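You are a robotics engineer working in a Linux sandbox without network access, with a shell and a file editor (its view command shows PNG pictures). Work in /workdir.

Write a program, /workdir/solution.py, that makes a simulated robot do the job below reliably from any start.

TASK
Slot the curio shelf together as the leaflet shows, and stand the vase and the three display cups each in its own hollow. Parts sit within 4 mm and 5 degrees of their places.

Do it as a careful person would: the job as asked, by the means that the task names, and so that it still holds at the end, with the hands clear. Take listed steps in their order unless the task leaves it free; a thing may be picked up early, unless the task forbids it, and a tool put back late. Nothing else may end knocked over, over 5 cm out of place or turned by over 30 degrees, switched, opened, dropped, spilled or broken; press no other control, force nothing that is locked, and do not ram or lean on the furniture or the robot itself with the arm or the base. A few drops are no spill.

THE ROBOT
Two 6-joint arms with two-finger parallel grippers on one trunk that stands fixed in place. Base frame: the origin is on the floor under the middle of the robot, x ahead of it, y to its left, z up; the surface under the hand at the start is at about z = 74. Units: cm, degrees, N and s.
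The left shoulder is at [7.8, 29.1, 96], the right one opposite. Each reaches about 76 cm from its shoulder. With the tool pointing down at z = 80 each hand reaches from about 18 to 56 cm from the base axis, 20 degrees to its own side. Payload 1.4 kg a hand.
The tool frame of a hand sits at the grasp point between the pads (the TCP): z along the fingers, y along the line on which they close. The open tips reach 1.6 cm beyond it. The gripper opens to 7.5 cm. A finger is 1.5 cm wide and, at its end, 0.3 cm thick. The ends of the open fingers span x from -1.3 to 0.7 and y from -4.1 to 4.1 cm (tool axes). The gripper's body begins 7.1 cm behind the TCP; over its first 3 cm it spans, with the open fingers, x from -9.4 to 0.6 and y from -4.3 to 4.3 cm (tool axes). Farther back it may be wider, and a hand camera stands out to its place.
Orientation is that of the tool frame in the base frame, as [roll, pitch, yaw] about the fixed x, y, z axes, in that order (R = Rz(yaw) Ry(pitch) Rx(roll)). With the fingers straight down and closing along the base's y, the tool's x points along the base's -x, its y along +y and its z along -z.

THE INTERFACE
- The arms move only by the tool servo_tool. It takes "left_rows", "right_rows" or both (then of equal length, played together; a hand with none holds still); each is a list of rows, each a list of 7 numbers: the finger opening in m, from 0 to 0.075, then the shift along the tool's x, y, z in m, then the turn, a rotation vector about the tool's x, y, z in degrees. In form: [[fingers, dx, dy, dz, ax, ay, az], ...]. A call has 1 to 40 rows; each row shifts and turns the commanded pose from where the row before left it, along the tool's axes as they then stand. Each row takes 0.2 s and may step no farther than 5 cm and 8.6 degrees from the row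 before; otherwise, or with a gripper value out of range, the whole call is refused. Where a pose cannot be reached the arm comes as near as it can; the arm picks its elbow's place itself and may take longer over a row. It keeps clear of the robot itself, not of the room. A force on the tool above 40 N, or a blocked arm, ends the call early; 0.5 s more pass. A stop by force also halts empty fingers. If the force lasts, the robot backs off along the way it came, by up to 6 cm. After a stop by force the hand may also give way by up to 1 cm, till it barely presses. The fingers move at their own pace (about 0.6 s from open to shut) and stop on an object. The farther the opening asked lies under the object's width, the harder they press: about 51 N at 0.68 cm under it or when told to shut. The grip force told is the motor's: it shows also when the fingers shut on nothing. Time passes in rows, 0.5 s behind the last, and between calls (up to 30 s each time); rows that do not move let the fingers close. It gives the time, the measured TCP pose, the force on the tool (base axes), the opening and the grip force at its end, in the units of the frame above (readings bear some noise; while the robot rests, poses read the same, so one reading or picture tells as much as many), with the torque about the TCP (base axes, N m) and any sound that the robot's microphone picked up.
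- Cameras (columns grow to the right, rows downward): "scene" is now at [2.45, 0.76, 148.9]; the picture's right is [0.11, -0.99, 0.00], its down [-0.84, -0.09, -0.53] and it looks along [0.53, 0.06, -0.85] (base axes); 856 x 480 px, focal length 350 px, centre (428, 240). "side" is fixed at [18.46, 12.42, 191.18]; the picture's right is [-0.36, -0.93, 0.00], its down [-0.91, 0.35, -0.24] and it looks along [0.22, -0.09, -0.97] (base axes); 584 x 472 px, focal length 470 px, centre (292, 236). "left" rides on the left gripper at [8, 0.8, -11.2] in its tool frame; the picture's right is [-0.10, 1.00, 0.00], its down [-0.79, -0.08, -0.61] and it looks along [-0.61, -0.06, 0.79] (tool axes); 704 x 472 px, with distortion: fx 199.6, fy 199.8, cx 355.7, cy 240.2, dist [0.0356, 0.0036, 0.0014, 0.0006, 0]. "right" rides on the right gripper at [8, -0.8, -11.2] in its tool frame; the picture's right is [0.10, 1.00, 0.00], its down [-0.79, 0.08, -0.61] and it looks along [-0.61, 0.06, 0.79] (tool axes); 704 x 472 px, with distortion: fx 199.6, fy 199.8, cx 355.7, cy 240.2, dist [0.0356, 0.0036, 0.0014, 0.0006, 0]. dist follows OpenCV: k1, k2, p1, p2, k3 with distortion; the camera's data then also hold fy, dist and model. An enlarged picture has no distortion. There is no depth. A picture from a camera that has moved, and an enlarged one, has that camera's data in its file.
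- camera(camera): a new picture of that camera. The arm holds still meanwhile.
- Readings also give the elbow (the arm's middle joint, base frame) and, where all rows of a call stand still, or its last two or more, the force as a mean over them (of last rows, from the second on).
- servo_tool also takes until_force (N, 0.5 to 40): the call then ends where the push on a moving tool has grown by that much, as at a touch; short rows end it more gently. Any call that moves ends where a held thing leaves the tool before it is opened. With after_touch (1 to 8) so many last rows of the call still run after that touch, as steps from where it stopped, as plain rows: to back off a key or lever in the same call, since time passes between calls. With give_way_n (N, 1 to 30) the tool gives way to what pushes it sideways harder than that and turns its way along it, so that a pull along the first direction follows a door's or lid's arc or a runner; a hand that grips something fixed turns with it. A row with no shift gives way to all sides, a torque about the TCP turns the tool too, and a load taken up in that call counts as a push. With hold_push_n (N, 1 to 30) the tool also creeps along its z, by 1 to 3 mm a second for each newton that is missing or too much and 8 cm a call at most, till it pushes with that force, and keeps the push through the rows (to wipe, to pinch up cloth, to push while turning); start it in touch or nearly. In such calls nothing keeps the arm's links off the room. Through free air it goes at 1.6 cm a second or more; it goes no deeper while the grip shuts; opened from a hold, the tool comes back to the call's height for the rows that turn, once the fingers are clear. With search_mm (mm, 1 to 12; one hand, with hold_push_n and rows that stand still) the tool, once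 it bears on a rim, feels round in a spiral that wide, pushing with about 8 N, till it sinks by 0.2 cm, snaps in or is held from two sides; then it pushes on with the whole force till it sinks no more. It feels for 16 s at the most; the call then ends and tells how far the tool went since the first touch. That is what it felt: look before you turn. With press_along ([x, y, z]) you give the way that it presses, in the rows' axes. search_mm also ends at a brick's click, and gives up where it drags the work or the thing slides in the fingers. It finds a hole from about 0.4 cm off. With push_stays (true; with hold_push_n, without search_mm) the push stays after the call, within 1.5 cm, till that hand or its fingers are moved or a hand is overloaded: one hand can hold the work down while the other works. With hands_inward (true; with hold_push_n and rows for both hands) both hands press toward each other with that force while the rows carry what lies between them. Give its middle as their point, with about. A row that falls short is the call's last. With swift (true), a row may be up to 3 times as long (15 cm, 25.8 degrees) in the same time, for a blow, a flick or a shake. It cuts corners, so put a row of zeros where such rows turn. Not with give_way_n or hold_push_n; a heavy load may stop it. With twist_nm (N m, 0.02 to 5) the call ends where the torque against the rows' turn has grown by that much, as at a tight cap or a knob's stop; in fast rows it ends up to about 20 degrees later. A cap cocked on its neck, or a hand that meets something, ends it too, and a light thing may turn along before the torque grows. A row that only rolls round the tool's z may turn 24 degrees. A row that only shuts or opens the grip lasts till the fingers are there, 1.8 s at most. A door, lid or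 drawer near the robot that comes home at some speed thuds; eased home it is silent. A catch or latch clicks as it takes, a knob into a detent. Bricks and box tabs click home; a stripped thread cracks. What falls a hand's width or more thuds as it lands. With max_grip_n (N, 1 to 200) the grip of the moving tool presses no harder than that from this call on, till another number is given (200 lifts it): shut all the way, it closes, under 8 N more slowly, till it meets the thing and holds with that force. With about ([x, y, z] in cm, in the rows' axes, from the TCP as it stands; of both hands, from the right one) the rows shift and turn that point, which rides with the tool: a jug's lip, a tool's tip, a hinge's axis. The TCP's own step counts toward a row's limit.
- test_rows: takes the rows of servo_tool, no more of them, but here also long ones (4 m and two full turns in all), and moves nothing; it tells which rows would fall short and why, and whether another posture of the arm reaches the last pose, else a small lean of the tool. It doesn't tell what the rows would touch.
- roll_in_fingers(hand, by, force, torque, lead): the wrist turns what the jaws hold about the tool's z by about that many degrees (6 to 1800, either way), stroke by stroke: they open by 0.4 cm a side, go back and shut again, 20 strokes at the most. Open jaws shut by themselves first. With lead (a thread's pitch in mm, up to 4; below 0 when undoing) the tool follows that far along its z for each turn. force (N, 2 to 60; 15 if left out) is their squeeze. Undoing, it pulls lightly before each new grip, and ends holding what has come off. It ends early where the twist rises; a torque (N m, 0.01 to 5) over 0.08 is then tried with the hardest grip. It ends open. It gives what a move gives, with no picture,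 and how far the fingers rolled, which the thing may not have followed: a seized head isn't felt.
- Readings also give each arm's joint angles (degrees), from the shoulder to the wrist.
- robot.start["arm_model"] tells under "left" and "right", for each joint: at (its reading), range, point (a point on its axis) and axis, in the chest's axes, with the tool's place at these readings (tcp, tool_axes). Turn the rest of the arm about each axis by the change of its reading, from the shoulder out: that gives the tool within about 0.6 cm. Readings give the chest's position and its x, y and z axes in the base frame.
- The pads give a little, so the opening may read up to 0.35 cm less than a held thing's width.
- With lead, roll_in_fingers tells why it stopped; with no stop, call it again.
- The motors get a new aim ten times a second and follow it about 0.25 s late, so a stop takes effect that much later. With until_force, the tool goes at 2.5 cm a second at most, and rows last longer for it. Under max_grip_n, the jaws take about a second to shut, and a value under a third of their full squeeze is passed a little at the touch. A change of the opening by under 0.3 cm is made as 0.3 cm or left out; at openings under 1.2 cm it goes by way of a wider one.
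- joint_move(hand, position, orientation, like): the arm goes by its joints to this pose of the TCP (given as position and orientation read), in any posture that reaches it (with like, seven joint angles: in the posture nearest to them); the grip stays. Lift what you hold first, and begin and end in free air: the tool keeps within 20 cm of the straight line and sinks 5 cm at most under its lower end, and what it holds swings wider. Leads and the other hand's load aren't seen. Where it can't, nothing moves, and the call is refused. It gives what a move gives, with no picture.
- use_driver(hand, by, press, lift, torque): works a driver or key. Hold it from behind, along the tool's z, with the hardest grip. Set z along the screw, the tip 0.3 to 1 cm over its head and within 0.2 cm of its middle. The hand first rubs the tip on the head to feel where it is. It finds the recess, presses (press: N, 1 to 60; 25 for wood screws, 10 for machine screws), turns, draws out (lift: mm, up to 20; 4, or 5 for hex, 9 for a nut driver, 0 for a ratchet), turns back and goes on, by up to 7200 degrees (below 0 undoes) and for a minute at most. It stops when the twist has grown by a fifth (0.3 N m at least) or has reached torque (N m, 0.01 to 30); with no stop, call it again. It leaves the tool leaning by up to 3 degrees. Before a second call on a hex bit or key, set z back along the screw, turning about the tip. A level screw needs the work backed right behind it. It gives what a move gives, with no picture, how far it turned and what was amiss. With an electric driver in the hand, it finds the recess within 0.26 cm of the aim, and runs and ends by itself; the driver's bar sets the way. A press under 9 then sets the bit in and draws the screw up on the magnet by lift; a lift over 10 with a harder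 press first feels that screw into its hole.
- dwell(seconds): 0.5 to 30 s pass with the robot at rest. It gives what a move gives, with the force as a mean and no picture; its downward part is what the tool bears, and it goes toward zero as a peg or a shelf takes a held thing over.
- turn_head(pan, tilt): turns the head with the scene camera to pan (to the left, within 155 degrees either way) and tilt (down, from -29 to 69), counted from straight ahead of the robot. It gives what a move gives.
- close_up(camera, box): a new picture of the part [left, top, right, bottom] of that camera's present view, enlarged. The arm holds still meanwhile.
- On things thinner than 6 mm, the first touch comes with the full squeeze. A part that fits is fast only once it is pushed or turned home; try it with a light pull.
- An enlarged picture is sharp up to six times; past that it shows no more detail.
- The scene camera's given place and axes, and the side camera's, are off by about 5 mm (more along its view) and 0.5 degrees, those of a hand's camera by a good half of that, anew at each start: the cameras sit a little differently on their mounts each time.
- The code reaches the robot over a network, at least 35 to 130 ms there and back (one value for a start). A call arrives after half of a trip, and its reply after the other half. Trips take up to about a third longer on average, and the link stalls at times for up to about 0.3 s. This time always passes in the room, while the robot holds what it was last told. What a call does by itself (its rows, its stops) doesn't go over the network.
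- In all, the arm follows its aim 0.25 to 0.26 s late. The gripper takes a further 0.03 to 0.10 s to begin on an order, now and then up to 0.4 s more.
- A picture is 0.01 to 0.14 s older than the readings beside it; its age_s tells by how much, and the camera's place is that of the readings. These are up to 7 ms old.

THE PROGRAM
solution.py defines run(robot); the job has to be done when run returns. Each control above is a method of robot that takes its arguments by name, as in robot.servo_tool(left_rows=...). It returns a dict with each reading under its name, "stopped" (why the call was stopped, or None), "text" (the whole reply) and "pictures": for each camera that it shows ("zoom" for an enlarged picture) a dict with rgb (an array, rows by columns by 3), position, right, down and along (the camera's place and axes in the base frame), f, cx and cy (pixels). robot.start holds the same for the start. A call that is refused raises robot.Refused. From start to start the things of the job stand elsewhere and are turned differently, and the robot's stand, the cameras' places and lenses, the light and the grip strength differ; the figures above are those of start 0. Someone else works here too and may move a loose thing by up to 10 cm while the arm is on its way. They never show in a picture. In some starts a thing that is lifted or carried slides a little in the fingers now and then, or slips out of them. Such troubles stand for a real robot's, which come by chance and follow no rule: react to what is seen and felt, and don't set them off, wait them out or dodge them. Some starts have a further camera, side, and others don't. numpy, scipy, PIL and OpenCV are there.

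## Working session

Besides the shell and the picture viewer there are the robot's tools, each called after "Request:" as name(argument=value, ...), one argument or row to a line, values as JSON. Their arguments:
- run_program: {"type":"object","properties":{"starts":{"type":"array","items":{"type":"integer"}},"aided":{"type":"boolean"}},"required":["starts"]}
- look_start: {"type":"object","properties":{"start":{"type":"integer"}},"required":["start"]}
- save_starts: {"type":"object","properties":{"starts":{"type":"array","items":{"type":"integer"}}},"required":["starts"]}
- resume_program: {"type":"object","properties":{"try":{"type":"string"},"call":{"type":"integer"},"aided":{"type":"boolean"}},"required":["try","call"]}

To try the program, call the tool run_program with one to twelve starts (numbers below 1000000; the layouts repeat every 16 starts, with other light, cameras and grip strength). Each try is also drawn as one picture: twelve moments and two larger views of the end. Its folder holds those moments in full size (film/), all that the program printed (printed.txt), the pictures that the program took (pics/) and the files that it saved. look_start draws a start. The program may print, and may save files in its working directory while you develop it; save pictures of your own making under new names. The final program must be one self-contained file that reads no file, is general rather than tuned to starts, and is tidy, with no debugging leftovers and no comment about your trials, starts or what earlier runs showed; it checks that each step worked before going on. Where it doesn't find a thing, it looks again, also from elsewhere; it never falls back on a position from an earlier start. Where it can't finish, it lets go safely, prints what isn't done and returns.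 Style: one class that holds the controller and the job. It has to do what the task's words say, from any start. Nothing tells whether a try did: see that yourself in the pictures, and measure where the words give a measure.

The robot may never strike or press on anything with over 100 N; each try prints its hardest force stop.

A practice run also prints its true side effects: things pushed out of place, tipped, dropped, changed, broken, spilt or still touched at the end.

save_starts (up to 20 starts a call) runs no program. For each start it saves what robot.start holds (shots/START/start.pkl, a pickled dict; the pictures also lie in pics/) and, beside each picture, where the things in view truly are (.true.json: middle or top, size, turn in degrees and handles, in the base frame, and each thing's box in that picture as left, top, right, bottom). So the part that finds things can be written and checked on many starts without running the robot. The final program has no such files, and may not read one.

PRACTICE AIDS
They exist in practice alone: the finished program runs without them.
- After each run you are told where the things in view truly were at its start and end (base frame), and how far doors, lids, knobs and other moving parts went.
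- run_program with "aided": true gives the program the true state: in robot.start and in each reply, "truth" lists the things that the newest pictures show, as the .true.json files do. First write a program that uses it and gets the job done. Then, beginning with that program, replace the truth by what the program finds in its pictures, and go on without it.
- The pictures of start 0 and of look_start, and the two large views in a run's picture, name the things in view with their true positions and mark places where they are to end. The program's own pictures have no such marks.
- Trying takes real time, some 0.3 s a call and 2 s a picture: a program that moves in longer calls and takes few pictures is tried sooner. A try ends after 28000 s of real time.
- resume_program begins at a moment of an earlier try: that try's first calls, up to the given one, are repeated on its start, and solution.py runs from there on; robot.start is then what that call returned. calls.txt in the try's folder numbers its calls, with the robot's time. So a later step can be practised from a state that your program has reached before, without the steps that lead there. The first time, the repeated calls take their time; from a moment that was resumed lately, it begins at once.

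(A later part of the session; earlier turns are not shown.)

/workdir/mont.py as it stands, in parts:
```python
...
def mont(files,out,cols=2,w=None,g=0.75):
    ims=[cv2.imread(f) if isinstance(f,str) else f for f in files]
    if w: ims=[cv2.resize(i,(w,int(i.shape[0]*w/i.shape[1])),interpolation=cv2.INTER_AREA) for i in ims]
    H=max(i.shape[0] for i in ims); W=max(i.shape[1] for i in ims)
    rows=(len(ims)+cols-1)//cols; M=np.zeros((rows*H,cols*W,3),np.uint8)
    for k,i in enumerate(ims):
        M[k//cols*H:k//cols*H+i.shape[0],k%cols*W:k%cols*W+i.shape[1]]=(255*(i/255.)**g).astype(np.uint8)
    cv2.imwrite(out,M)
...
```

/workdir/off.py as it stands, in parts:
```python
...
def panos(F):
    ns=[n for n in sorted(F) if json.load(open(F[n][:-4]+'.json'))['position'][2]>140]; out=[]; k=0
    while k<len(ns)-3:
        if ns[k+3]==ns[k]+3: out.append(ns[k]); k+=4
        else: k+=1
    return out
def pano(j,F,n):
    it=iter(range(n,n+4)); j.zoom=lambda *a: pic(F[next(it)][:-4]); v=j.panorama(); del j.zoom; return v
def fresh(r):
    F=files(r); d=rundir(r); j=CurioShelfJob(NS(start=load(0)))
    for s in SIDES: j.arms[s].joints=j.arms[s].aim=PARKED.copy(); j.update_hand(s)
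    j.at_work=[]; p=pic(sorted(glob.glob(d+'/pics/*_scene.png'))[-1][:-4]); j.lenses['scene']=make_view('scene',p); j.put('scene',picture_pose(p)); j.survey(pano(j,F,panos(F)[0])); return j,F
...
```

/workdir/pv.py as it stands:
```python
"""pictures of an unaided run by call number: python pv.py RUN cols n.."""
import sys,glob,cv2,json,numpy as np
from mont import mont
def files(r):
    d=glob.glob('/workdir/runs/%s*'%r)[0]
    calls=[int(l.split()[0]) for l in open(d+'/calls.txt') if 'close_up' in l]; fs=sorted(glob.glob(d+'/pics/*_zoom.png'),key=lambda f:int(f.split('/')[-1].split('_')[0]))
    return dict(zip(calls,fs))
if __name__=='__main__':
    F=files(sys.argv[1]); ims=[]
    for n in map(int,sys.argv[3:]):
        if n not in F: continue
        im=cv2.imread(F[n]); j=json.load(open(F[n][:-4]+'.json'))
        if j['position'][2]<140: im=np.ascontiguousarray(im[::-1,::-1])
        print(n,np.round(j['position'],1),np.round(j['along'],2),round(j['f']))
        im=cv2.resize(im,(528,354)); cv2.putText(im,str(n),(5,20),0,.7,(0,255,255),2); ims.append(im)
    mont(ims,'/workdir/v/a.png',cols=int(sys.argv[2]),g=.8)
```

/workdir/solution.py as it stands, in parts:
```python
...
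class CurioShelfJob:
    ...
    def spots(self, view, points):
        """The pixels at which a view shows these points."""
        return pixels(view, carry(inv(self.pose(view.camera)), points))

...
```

```bash
cd /workdir && python - <<'EOF'
s=open('chk44.py').read(); a=s.index('D={'); b=s.index('POST=')
D='''D={
264:"55.1 14.4 -99|55.0 13.9 79.6 -99|53.8 5.8 94.0 -99|55.4 15.7 94.0 -99|57.2 27.8 79.6 -99|56.0 19.9 86.8 -100|52.9 1.1 83.2 -99|56.2 20.9 83.2 -99|56.7 24.1 85.0|54.5 10.5 90.4 -99|54.6 10.7 92.2|54.6 10.7 97.6 -99|54.5 10.7 99.4|54.0 7.5 81.0",
265:"62.6 2.3 -87|61.9 15.8 79.6 -87|62.2 7.9 86.8 -87|63.0 -6.4 94.0 -87|62.6 1.9 79.6 -87|62.5 3.6 94.0 -87|63.3 -11.1 83.2 -87|62.2 8.9 83.2 -87|62.2 12.2 85.0|62.8 -1.6 90.4 -87|62.8 -1.5 92.2|62.7 -1.5 97.6 93|62.6 -1.5 99.4|63.0 -4.7 81.0",
266:"55.0 6.0 -79|52.5 19.3 79.6 -79|54.7 7.2 94.0 -80|53.9 11.4 86.8 -79|55.0 5.5 79.6 -80|56.5 -2.7 94.0 -79|57.4 -7.3 83.2 -79|53.7 12.4 83.2 -79|53.1 15.6 85.0|55.7 2.1 90.4 -79|55.7 2.2 92.2|55.6 2.2 97.6 -80|55.7 2.2 99.4|56.3 -0.8 81.0",
267:"53.0 14.0 -90|53.0 27.5 79.6 -90|53.0 13.5 79.6 -90|53.0 15.2 94.0 -90|53.0 19.5 86.8 -90|53.0 5.2 94.0 -90|53.0 0.5 83.2 -90|52.9 20.5 83.2 -90|52.9 23.7 85.0|53.0 10.0 90.4 -90|53.1 10.1 92.2|53.0 10.2 97.6 -90|52.9 10.2 99.4|53.0 7.0 81.0",
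268:"49.4 7.3 93|48.9 16.1 94.0 -87|49.7 1.8 86.8 -87|49.4 7.8 79.6 -86|50.2 -6.2 79.6 -87|49.5 6.1 94.0 -87|48.6 20.8 83.2 -87|49.8 0.8 83.2 93|50.0 -2.5 85.0|49.2 11.3 90.4 93|49.3 11.2 92.2|49.2 11.1 97.6 -87|49.2 11.1 99.4|49.0 14.3 81.0",
269:"59.8 11.2 -91|60.0 24.7 79.6 -91|59.9 16.7 86.8 -91|59.9 12.4 94.0 -90|59.8 10.7 79.6 -91|59.8 2.4 94.0 -90|59.7 -2.3 83.2 -91|59.8 17.7 83.2 -91|59.9 21.0 85.0|59.8 7.2 90.4 -91|59.9 7.3 92.2|59.8 7.4 97.6 -90|59.8 7.3 99.4|59.7 4.3 81.0",
270:"50.2 11.7 104|53.4 -1.4 79.6 -76|51.5 6.4 86.8 -76|48.1 20.3 94.0 -76|50.1 12.2 79.6 -76|50.4 10.6 94.0 -76|47.0 24.8 83.2 -77|51.7 5.4 83.2 104|52.6 2.1 85.0|49.2 15.6 90.4 104|49.3 15.4 92.2|49.2 15.4 97.6 -76|49.2 15.4 99.4|48.5 18.5 81.0",
271:"51.5 7.6 -79|48.8 20.9 79.6 -79|50.4 13.0 86.8 -79|53.2 -1.0 94.0 -79|51.6 7.1 79.6 -79|51.2 8.8 94.0 -79|54.1 -5.6 83.2 -79|50.2 14.0 83.2 -79|49.6 17.2 85.0|52.3 3.7 90.4 -79|52.3 3.8 92.2|52.3 3.8 97.6 101|52.2 3.9 99.4|52.9 0.6 81.0",
272:"55.1 16.6 -93|55.7 30.0 79.6 -92|55.3 22.0 86.8 -93|55.1 17.7 94.0 -93|55.1 16.0 79.6 -93|54.6 7.7 94.0 -93|54.4 3.1 83.2 -93|55.4 23.0 83.2 -92|55.5 26.3 85.0|54.8 12.5 90.4 -93|54.8 12.8 92.2|54.9 12.7 97.6 -93|54.9 12.7 99.4|54.8 9.5 81.0",
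273:"56.6 3.7 -99|55.0 -5.0 94.0 -99|56.6 4.9 94.0 -99|57.4 9.1 86.8 -99|58.7 17.0 79.6 -99|56.4 3.2 79.6 -99|54.4 -9.6 83.2 -99|57.5 10.1 83.2 -99|58.1 13.3 85.0|55.8 -0.3 90.4 -99|55.9 -0.1 92.2|55.8 -0.1 97.6 81|55.7 -0.1 99.4|55.5 -3.2 81.0",
274:"56.1 6.8 -81|54.0 20.2 79.6 -81|55.2 12.3 86.8 -81|57.4 -1.9 94.0 -81|56.1 6.4 79.6 -81|55.9 8.0 94.0 -81|58.1 -6.5 83.2 -81|55.1 13.3 83.2 -81|54.5 16.6 85.0|56.7 2.9 90.4 -81|56.7 3.0 92.2|56.6 3.1 97.6 -81|56.6 3.1 99.4|57.3 -0.1 81.0",
275:"52.2 2.6 -88|51.8 16.1 79.6 -88|52.2 3.8 94.0 -89|52.5 -6.2 94.0 -89|52.2 2.1 79.6 -88|52.1 8.1 86.8 -88|52.7 -10.9 83.2 -88|52.0 9.1 83.2 -88|51.9 12.4 85.0|52.4 -1.4 90.4 -88|52.5 -1.2 92.2|52.4 -1.2 97.6 92|52.3 -1.1 99.4|52.4 -4.4 81.0"}
'''
open('chk48.py','w').write(s[:a]+D+s[b:])
EOF
cat > end48.py <<'EOF'
from off import *
from chk48 import D
ims=[]; sb=[]
for k,s in D.items():
    r='048_start%d'%k; j,F=fresh(r); P=panos(F); px,py,_=map(float,s.split('|')[0].split())
    v=pano(j,F,P[-1]); c=j.spots(v,np.array([[px,py,87.]]))[0].astype(int)
    im=np.ascontiguousarray(v.rgb[:,:,::-1][max(c[1]-190,0):c[1]+190,max(c[0]-240,0):c[0]+240]); im=cv2.resize(im,(400,316)); cv2.putText(im,str(k),(5,22),0,.7,(0,255,255),2); ims.append(im)
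    if k in (265,266,269,272,275): print(k,P,np.diff(P))
mont(ims,'/workdir/v/end48.png',cols=4,g=.9)
EOF
python end48.py; cmp solution.py runs/048_start264/solution.py && echo "solution.py is the file that ran"
```

```text
264 worst 1.6 mm yaw 1
265 worst 2.0 mm yaw 0
266 worst 1.9 mm yaw 1
267 worst 1.4 mm yaw 0
268 worst 1.4 mm yaw 1
269 worst 1.9 mm yaw 1
270 worst 1.1 mm yaw 1
271 worst 1.4 mm yaw 0
272 worst 1.4 mm yaw 1
273 worst 3.1 mm yaw 0
274 worst 1.4 mm yaw 0
275 worst 1.7 mm yaw 1
265 [5, 67, 105, 147, 224, 257, 268, 304, 358, 414, 451, 493, 552, 661, 691, 730] [ 62  38  42  77  33  11  36  54  56  37  42  59 109  30  39]
266 [5, 47, 87, 127, 165, 198, 231, 272, 331, 364, 408, 446, 500, 511, 546] [42 40 40 38 33 33 41 59 33 44 38 54 11 35]
269 [5, 47, 85, 129, 183, 194, 237, 277, 330, 389, 422, 481, 521, 567, 608, 641] [42 38 44 54 11 43 40 53 59 33 59 40 46 41 33]
272 [5, 45, 93, 131, 185, 222, 261, 306, 368, 403, 459, 499, 516, 572, 611] [40 48 38 54 37 39 45 62 35 56 40 17 56 39]
275 [5, 51, 93, 135, 177, 214, 225, 265, 309, 373, 410, 456, 496, 570, 605] [46 42 42 42 37 11 40 44 64 37 46 40 74 35]
solution.py is the file that ran
```

View /workdir/v/end48.png

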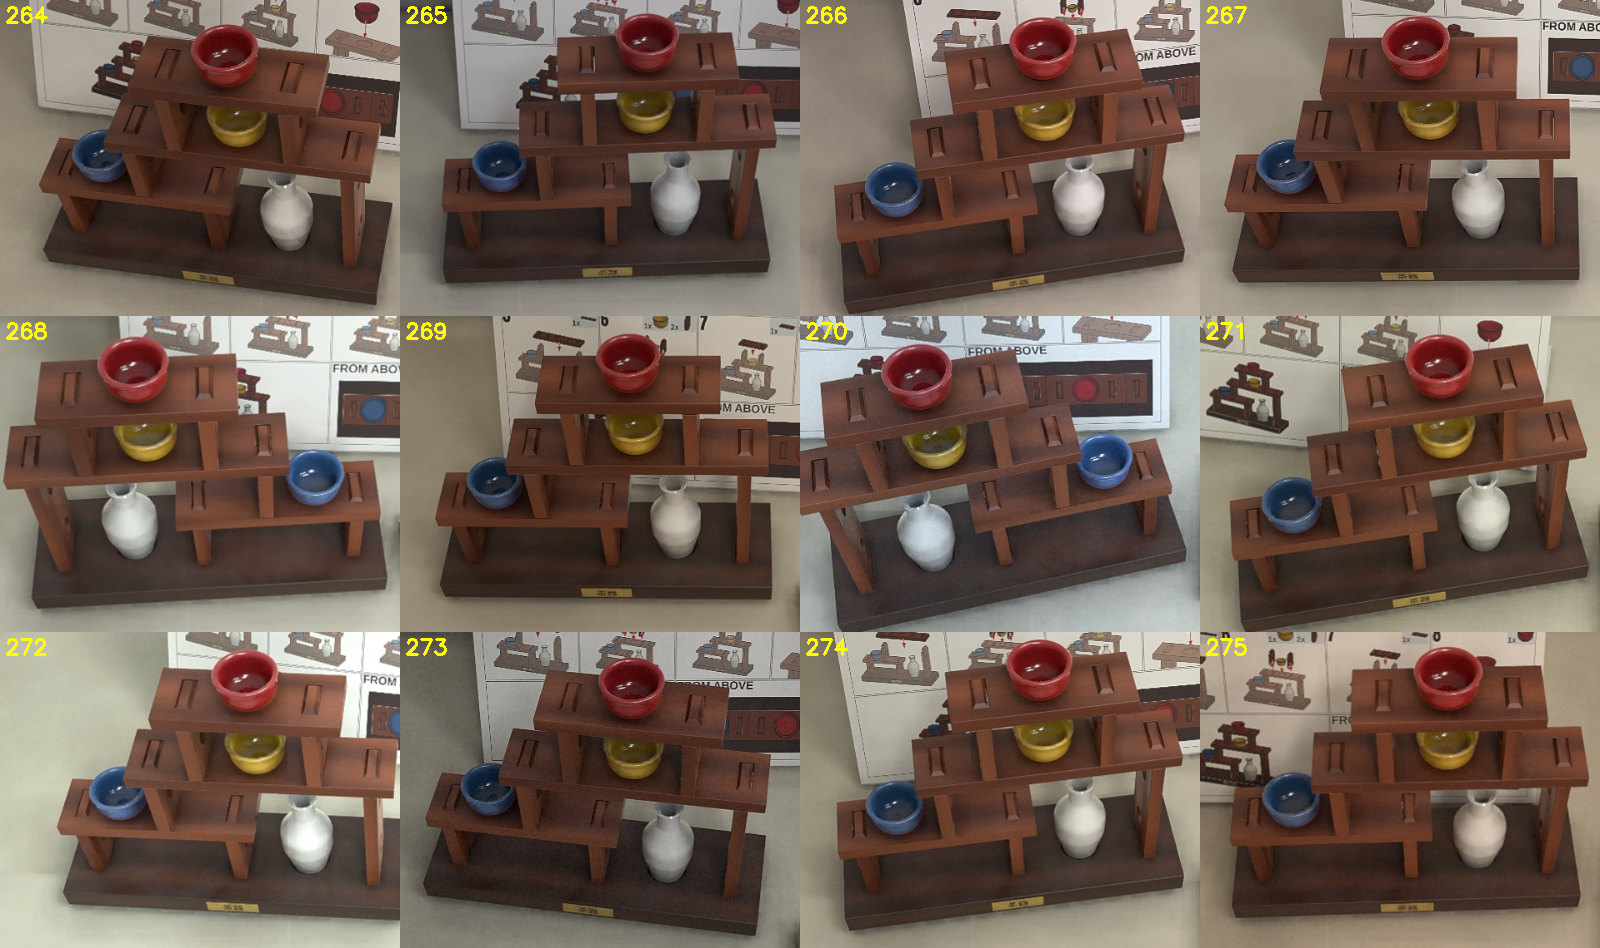

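```bash
cd /workdir && cmp solution.py solution_v6.py && echo same && python -m py_compile solution.py && wc -l solution.py && grep -n "open(\|truth\|pickle\|imwrite\|np.load\|np.save" solution.py | head; ls; ls -d */048* 2>/dev/null | head -20; cat sb44.py 2>/dev/null | head -50
```

```text
same
2245 solution.py
__pycache__
base_dry.txt
base_seq.txt
base_t39.txt
build.py
carry.py
carry2.py
carry_stat.py
cfg.py
cfg_normal.py
chk44.py
chk48.py
dbg.py
dev.py
dev_solution.py
devjob.py
dry.py
e1.py
e2.py
ed1.py
ed10.py
ed11.py
ed12.py
ed13.py
ed14.py
ed15.py
ed16.py
ed17.py
ed18.py
ed19.py
ed2.py
ed20.py
ed23.py
ed24.py
ed25.py
ed26.py
ed3.py
ed4.py
ed5.py
ed6.py
ed7.py
ed8.py
ed9.py
end44.py
end48.py
ev.py
ev2.py
ev3.py
exp1.py
exp2.py
exp2_old.py
exp3.py
exp_solution.py
ins.py
job.py
kin.py
lib0.py
lint.py
mk2.py
mont.py
off.py
pics
plan_view.py
pv.py
reach.py
res2.py
resume.py
rp.py
runs
sb44.py
seq.py
shots
sl.py
solution.py
solution_v1.py
solution_v2.py
solution_v3.py
solution_v4.py
solution_v5.py
solution_v6.py
src
src_v1
src_v10
src_v11
src_v12
src_v13
src_v14
src_v15
src_v2
src_v3
src_v4
src_v5
src_v6
src_v7
src_v8
src_v9
start0
sub.py
sweep.npy
t1.py
t10.py
t11.py
t12.py
t13.py
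t14.py
t15.py
t16.py
t17.py
t18.py
t19.py
t2.py
t20.py
t21.py
t22.py
t23.py
t24.py
t25.py
t26.py
t27.py
t28.py
t29.py
t3.py
t30.py
t31.py
t32.py
t33.py
t34.py
t35.py
t36.py
t37.py
t38.py
t39.py
t4.py
t40.py
t41.py
t42.py
t43.py
t44.py
t45.py
t46.py
t47.py
t48.py
t49.py
t5.py
t50.py
t51.py
t52.py
t53.py
t54.py
t55.py
t55s.py
t56.py
t57.py
t58.py
t59.py
t6.py
t60.py
t61.py
t7.py
t8.py
t9.py
tc.py
tk.py
tl.py
tl2.py
tr.py
ts.py
v
vis.py
runs/048_start264
runs/048_start265
runs/048_start266
runs/048_start267
runs/048_start268
runs/048_start269
runs/048_start270
runs/048_start271
runs/048_start272
runs/048_start273
runs/048_start274
runs/048_start275
from off import *
ims=[]
for r,a,b in [('044_start240',223,234),('044_start243',200,209),('044_start248',263,276)]:
    j,F=fresh(r)
    for n in (a,b):
        v=pano(j,F,n); c=j.spots(v,np.array([[52,12,76.]]))[0].astype(int); im=np.ascontiguousarray(v.rgb[:,:,::-1][max(c[1]-380,0):c[1]+300,max(c[0]-620,0):c[0]+620]); im=cv2.resize(im,(780,428)); cv2.putText(im,'%s call %d'%(r[-3:],n),(5,22),0,.7,(0,255,255),2); ims.append(im)
mont(ims,'/workdir/v/a.png',cols=2,g=.9)
```

```bash
cd /workdir && for s in 264 265 266 267 268 269 270 271 272 273 274 275; do echo "== $s"; cat runs/048_start$s/printed.txt | cut -c1-170 | tail -12; done; python chk48.py 2>&1 | tail -20
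```

```text
== 264
== 265
Setback: the vase isn't where it was.
== 266
Setback: the red cup isn't where it was.
== 267
== 268
== 269
Setback: the blue cup isn't where it was.
== 270
== 271
== 272
Setback: the left arm stopped: stopped in row 10 (left hand): the held thing left the tool; the commanded pose is now the measured one.
== 273
== 274
== 275
Setback: the vase isn't where it was.
264 worst 1.6 mm yaw 1
265 worst 2.0 mm yaw 0
266 worst 1.9 mm yaw 1
267 worst 1.4 mm yaw 0
268 worst 1.4 mm yaw 1
269 worst 1.9 mm yaw 1
270 worst 1.1 mm yaw 1
271 worst 1.4 mm yaw 0
272 worst 1.4 mm yaw 1
273 worst 3.1 mm yaw 0
274 worst 1.4 mm yaw 0
275 worst 1.7 mm yaw 1
```

```bash
cd /workdir && sed -e "s/\[('044_start240',223,234),('044_start243',200,209),('044_start248',263,276)\]/[('048_start265',257,268),('048_start266',500,511),('048_start269',183,194),('048_start275',214,225),('048_start272',499,516)]/" -e "s#v/a.png#v/sb48.png#" sb44.py > sb48.py && timeout 300 python sb48.py; ls -la v/sb48.png
```

```text
-rw-r--r-- 1 agent agent 4052785 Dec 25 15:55 v/sb48.png
```

View /workdir/v/sb48.png

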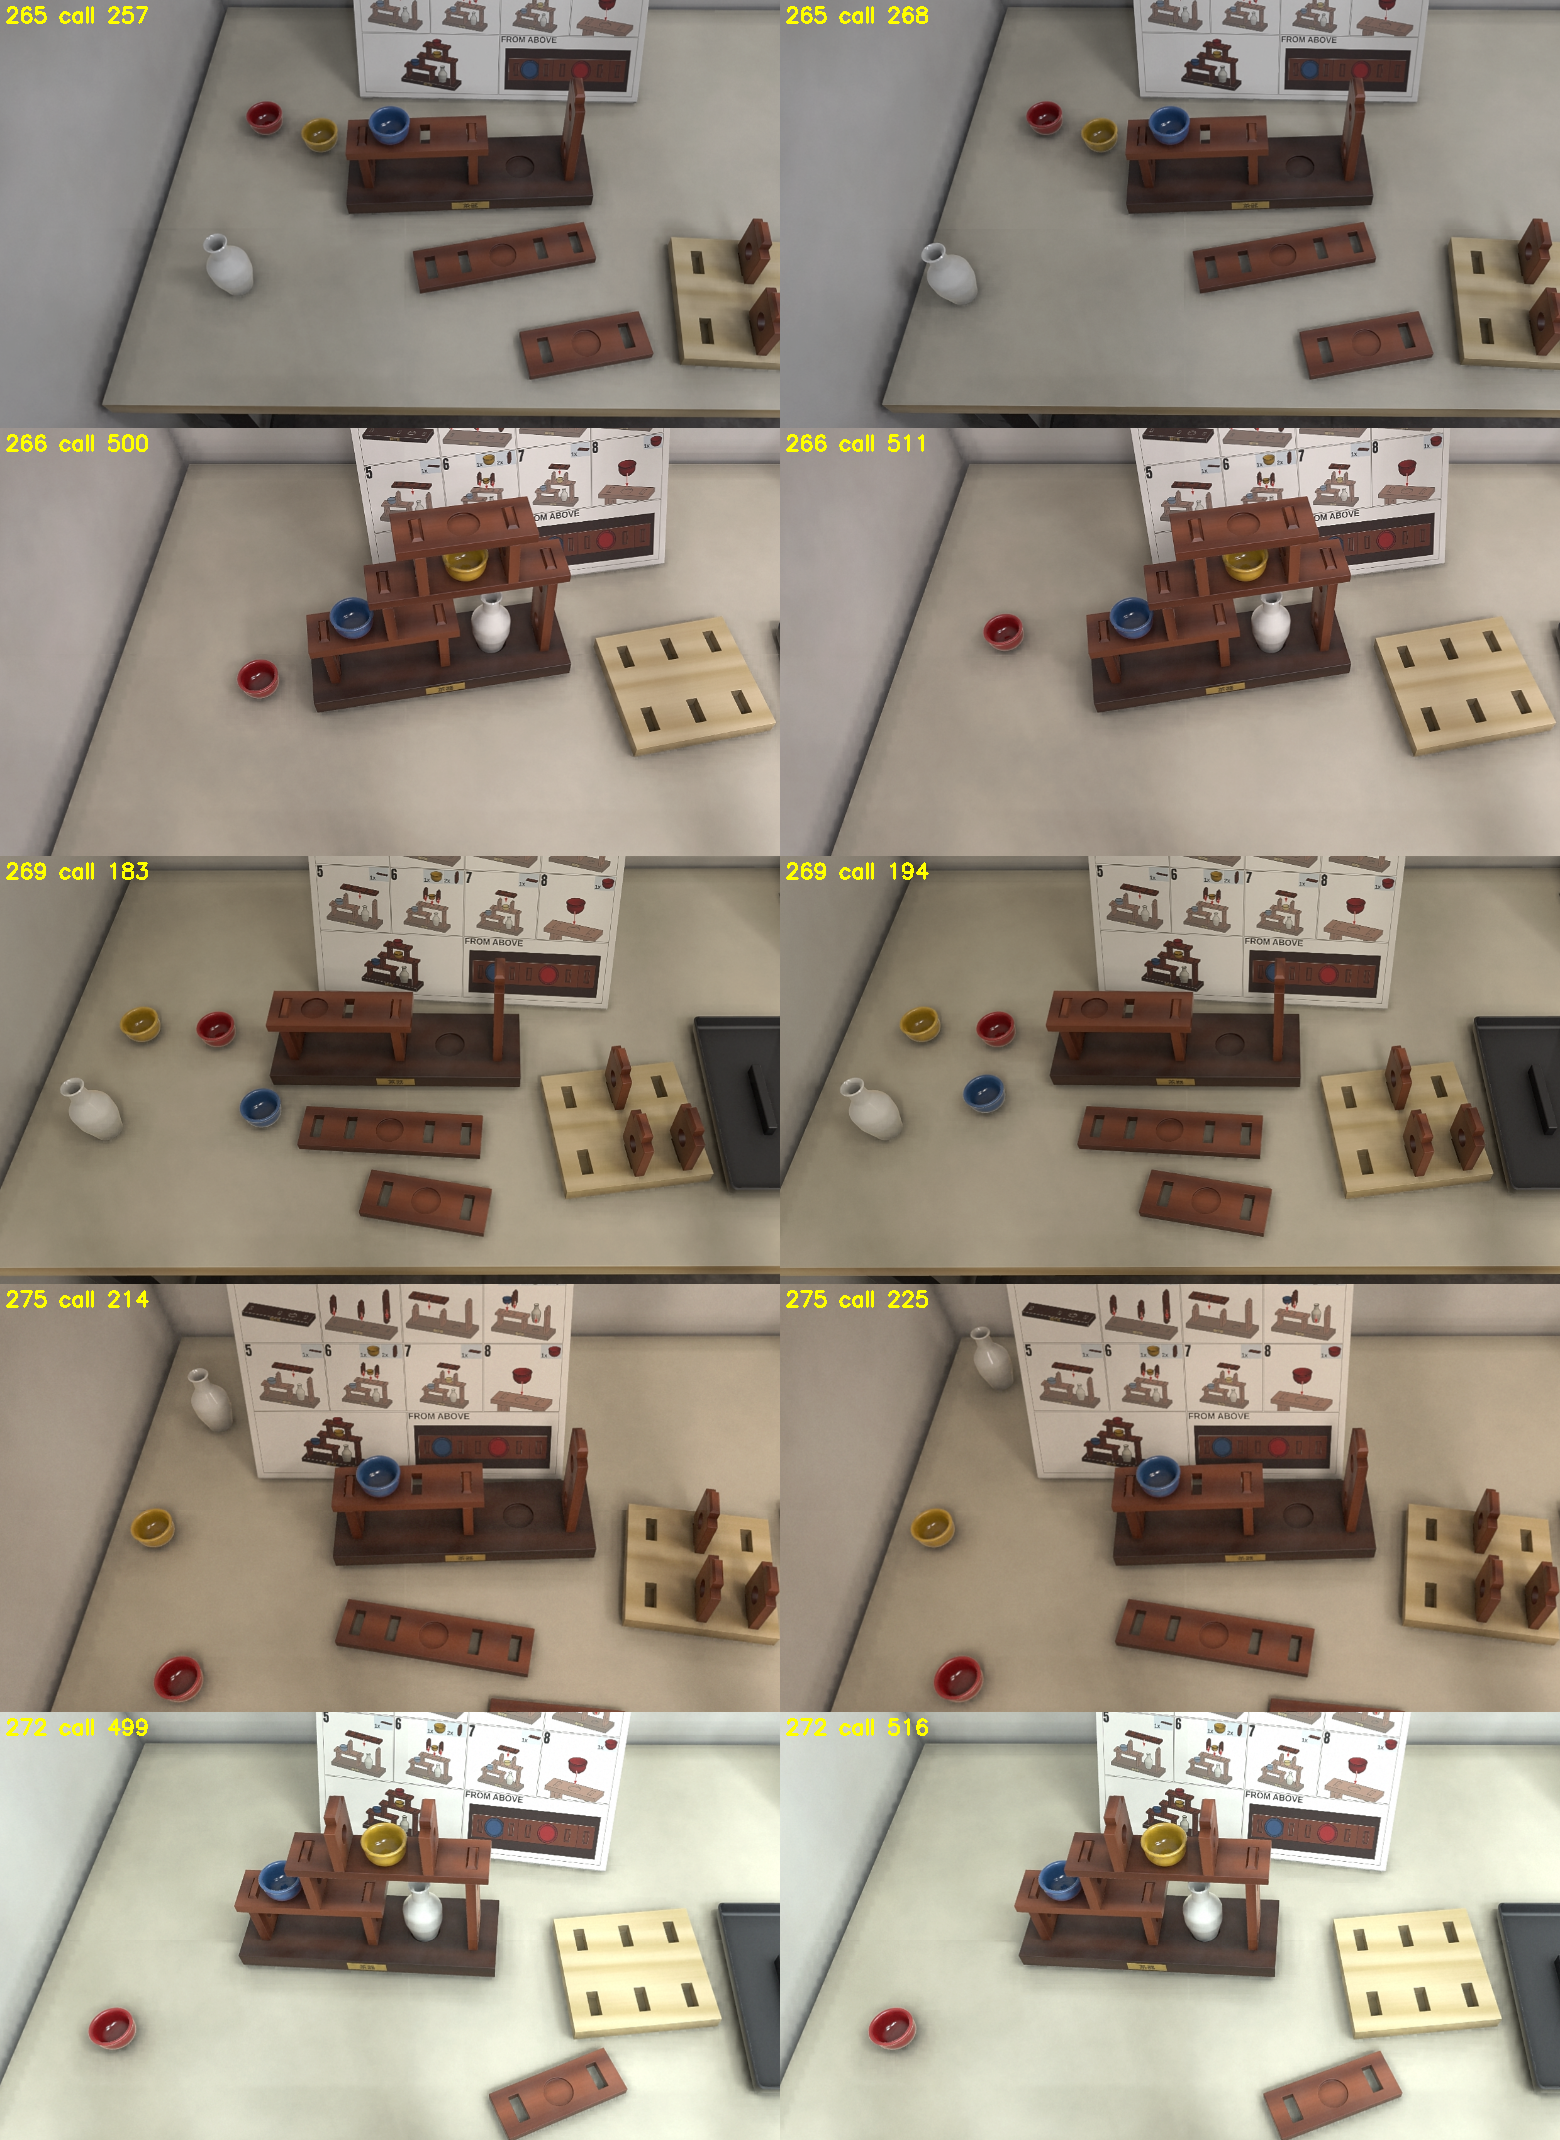

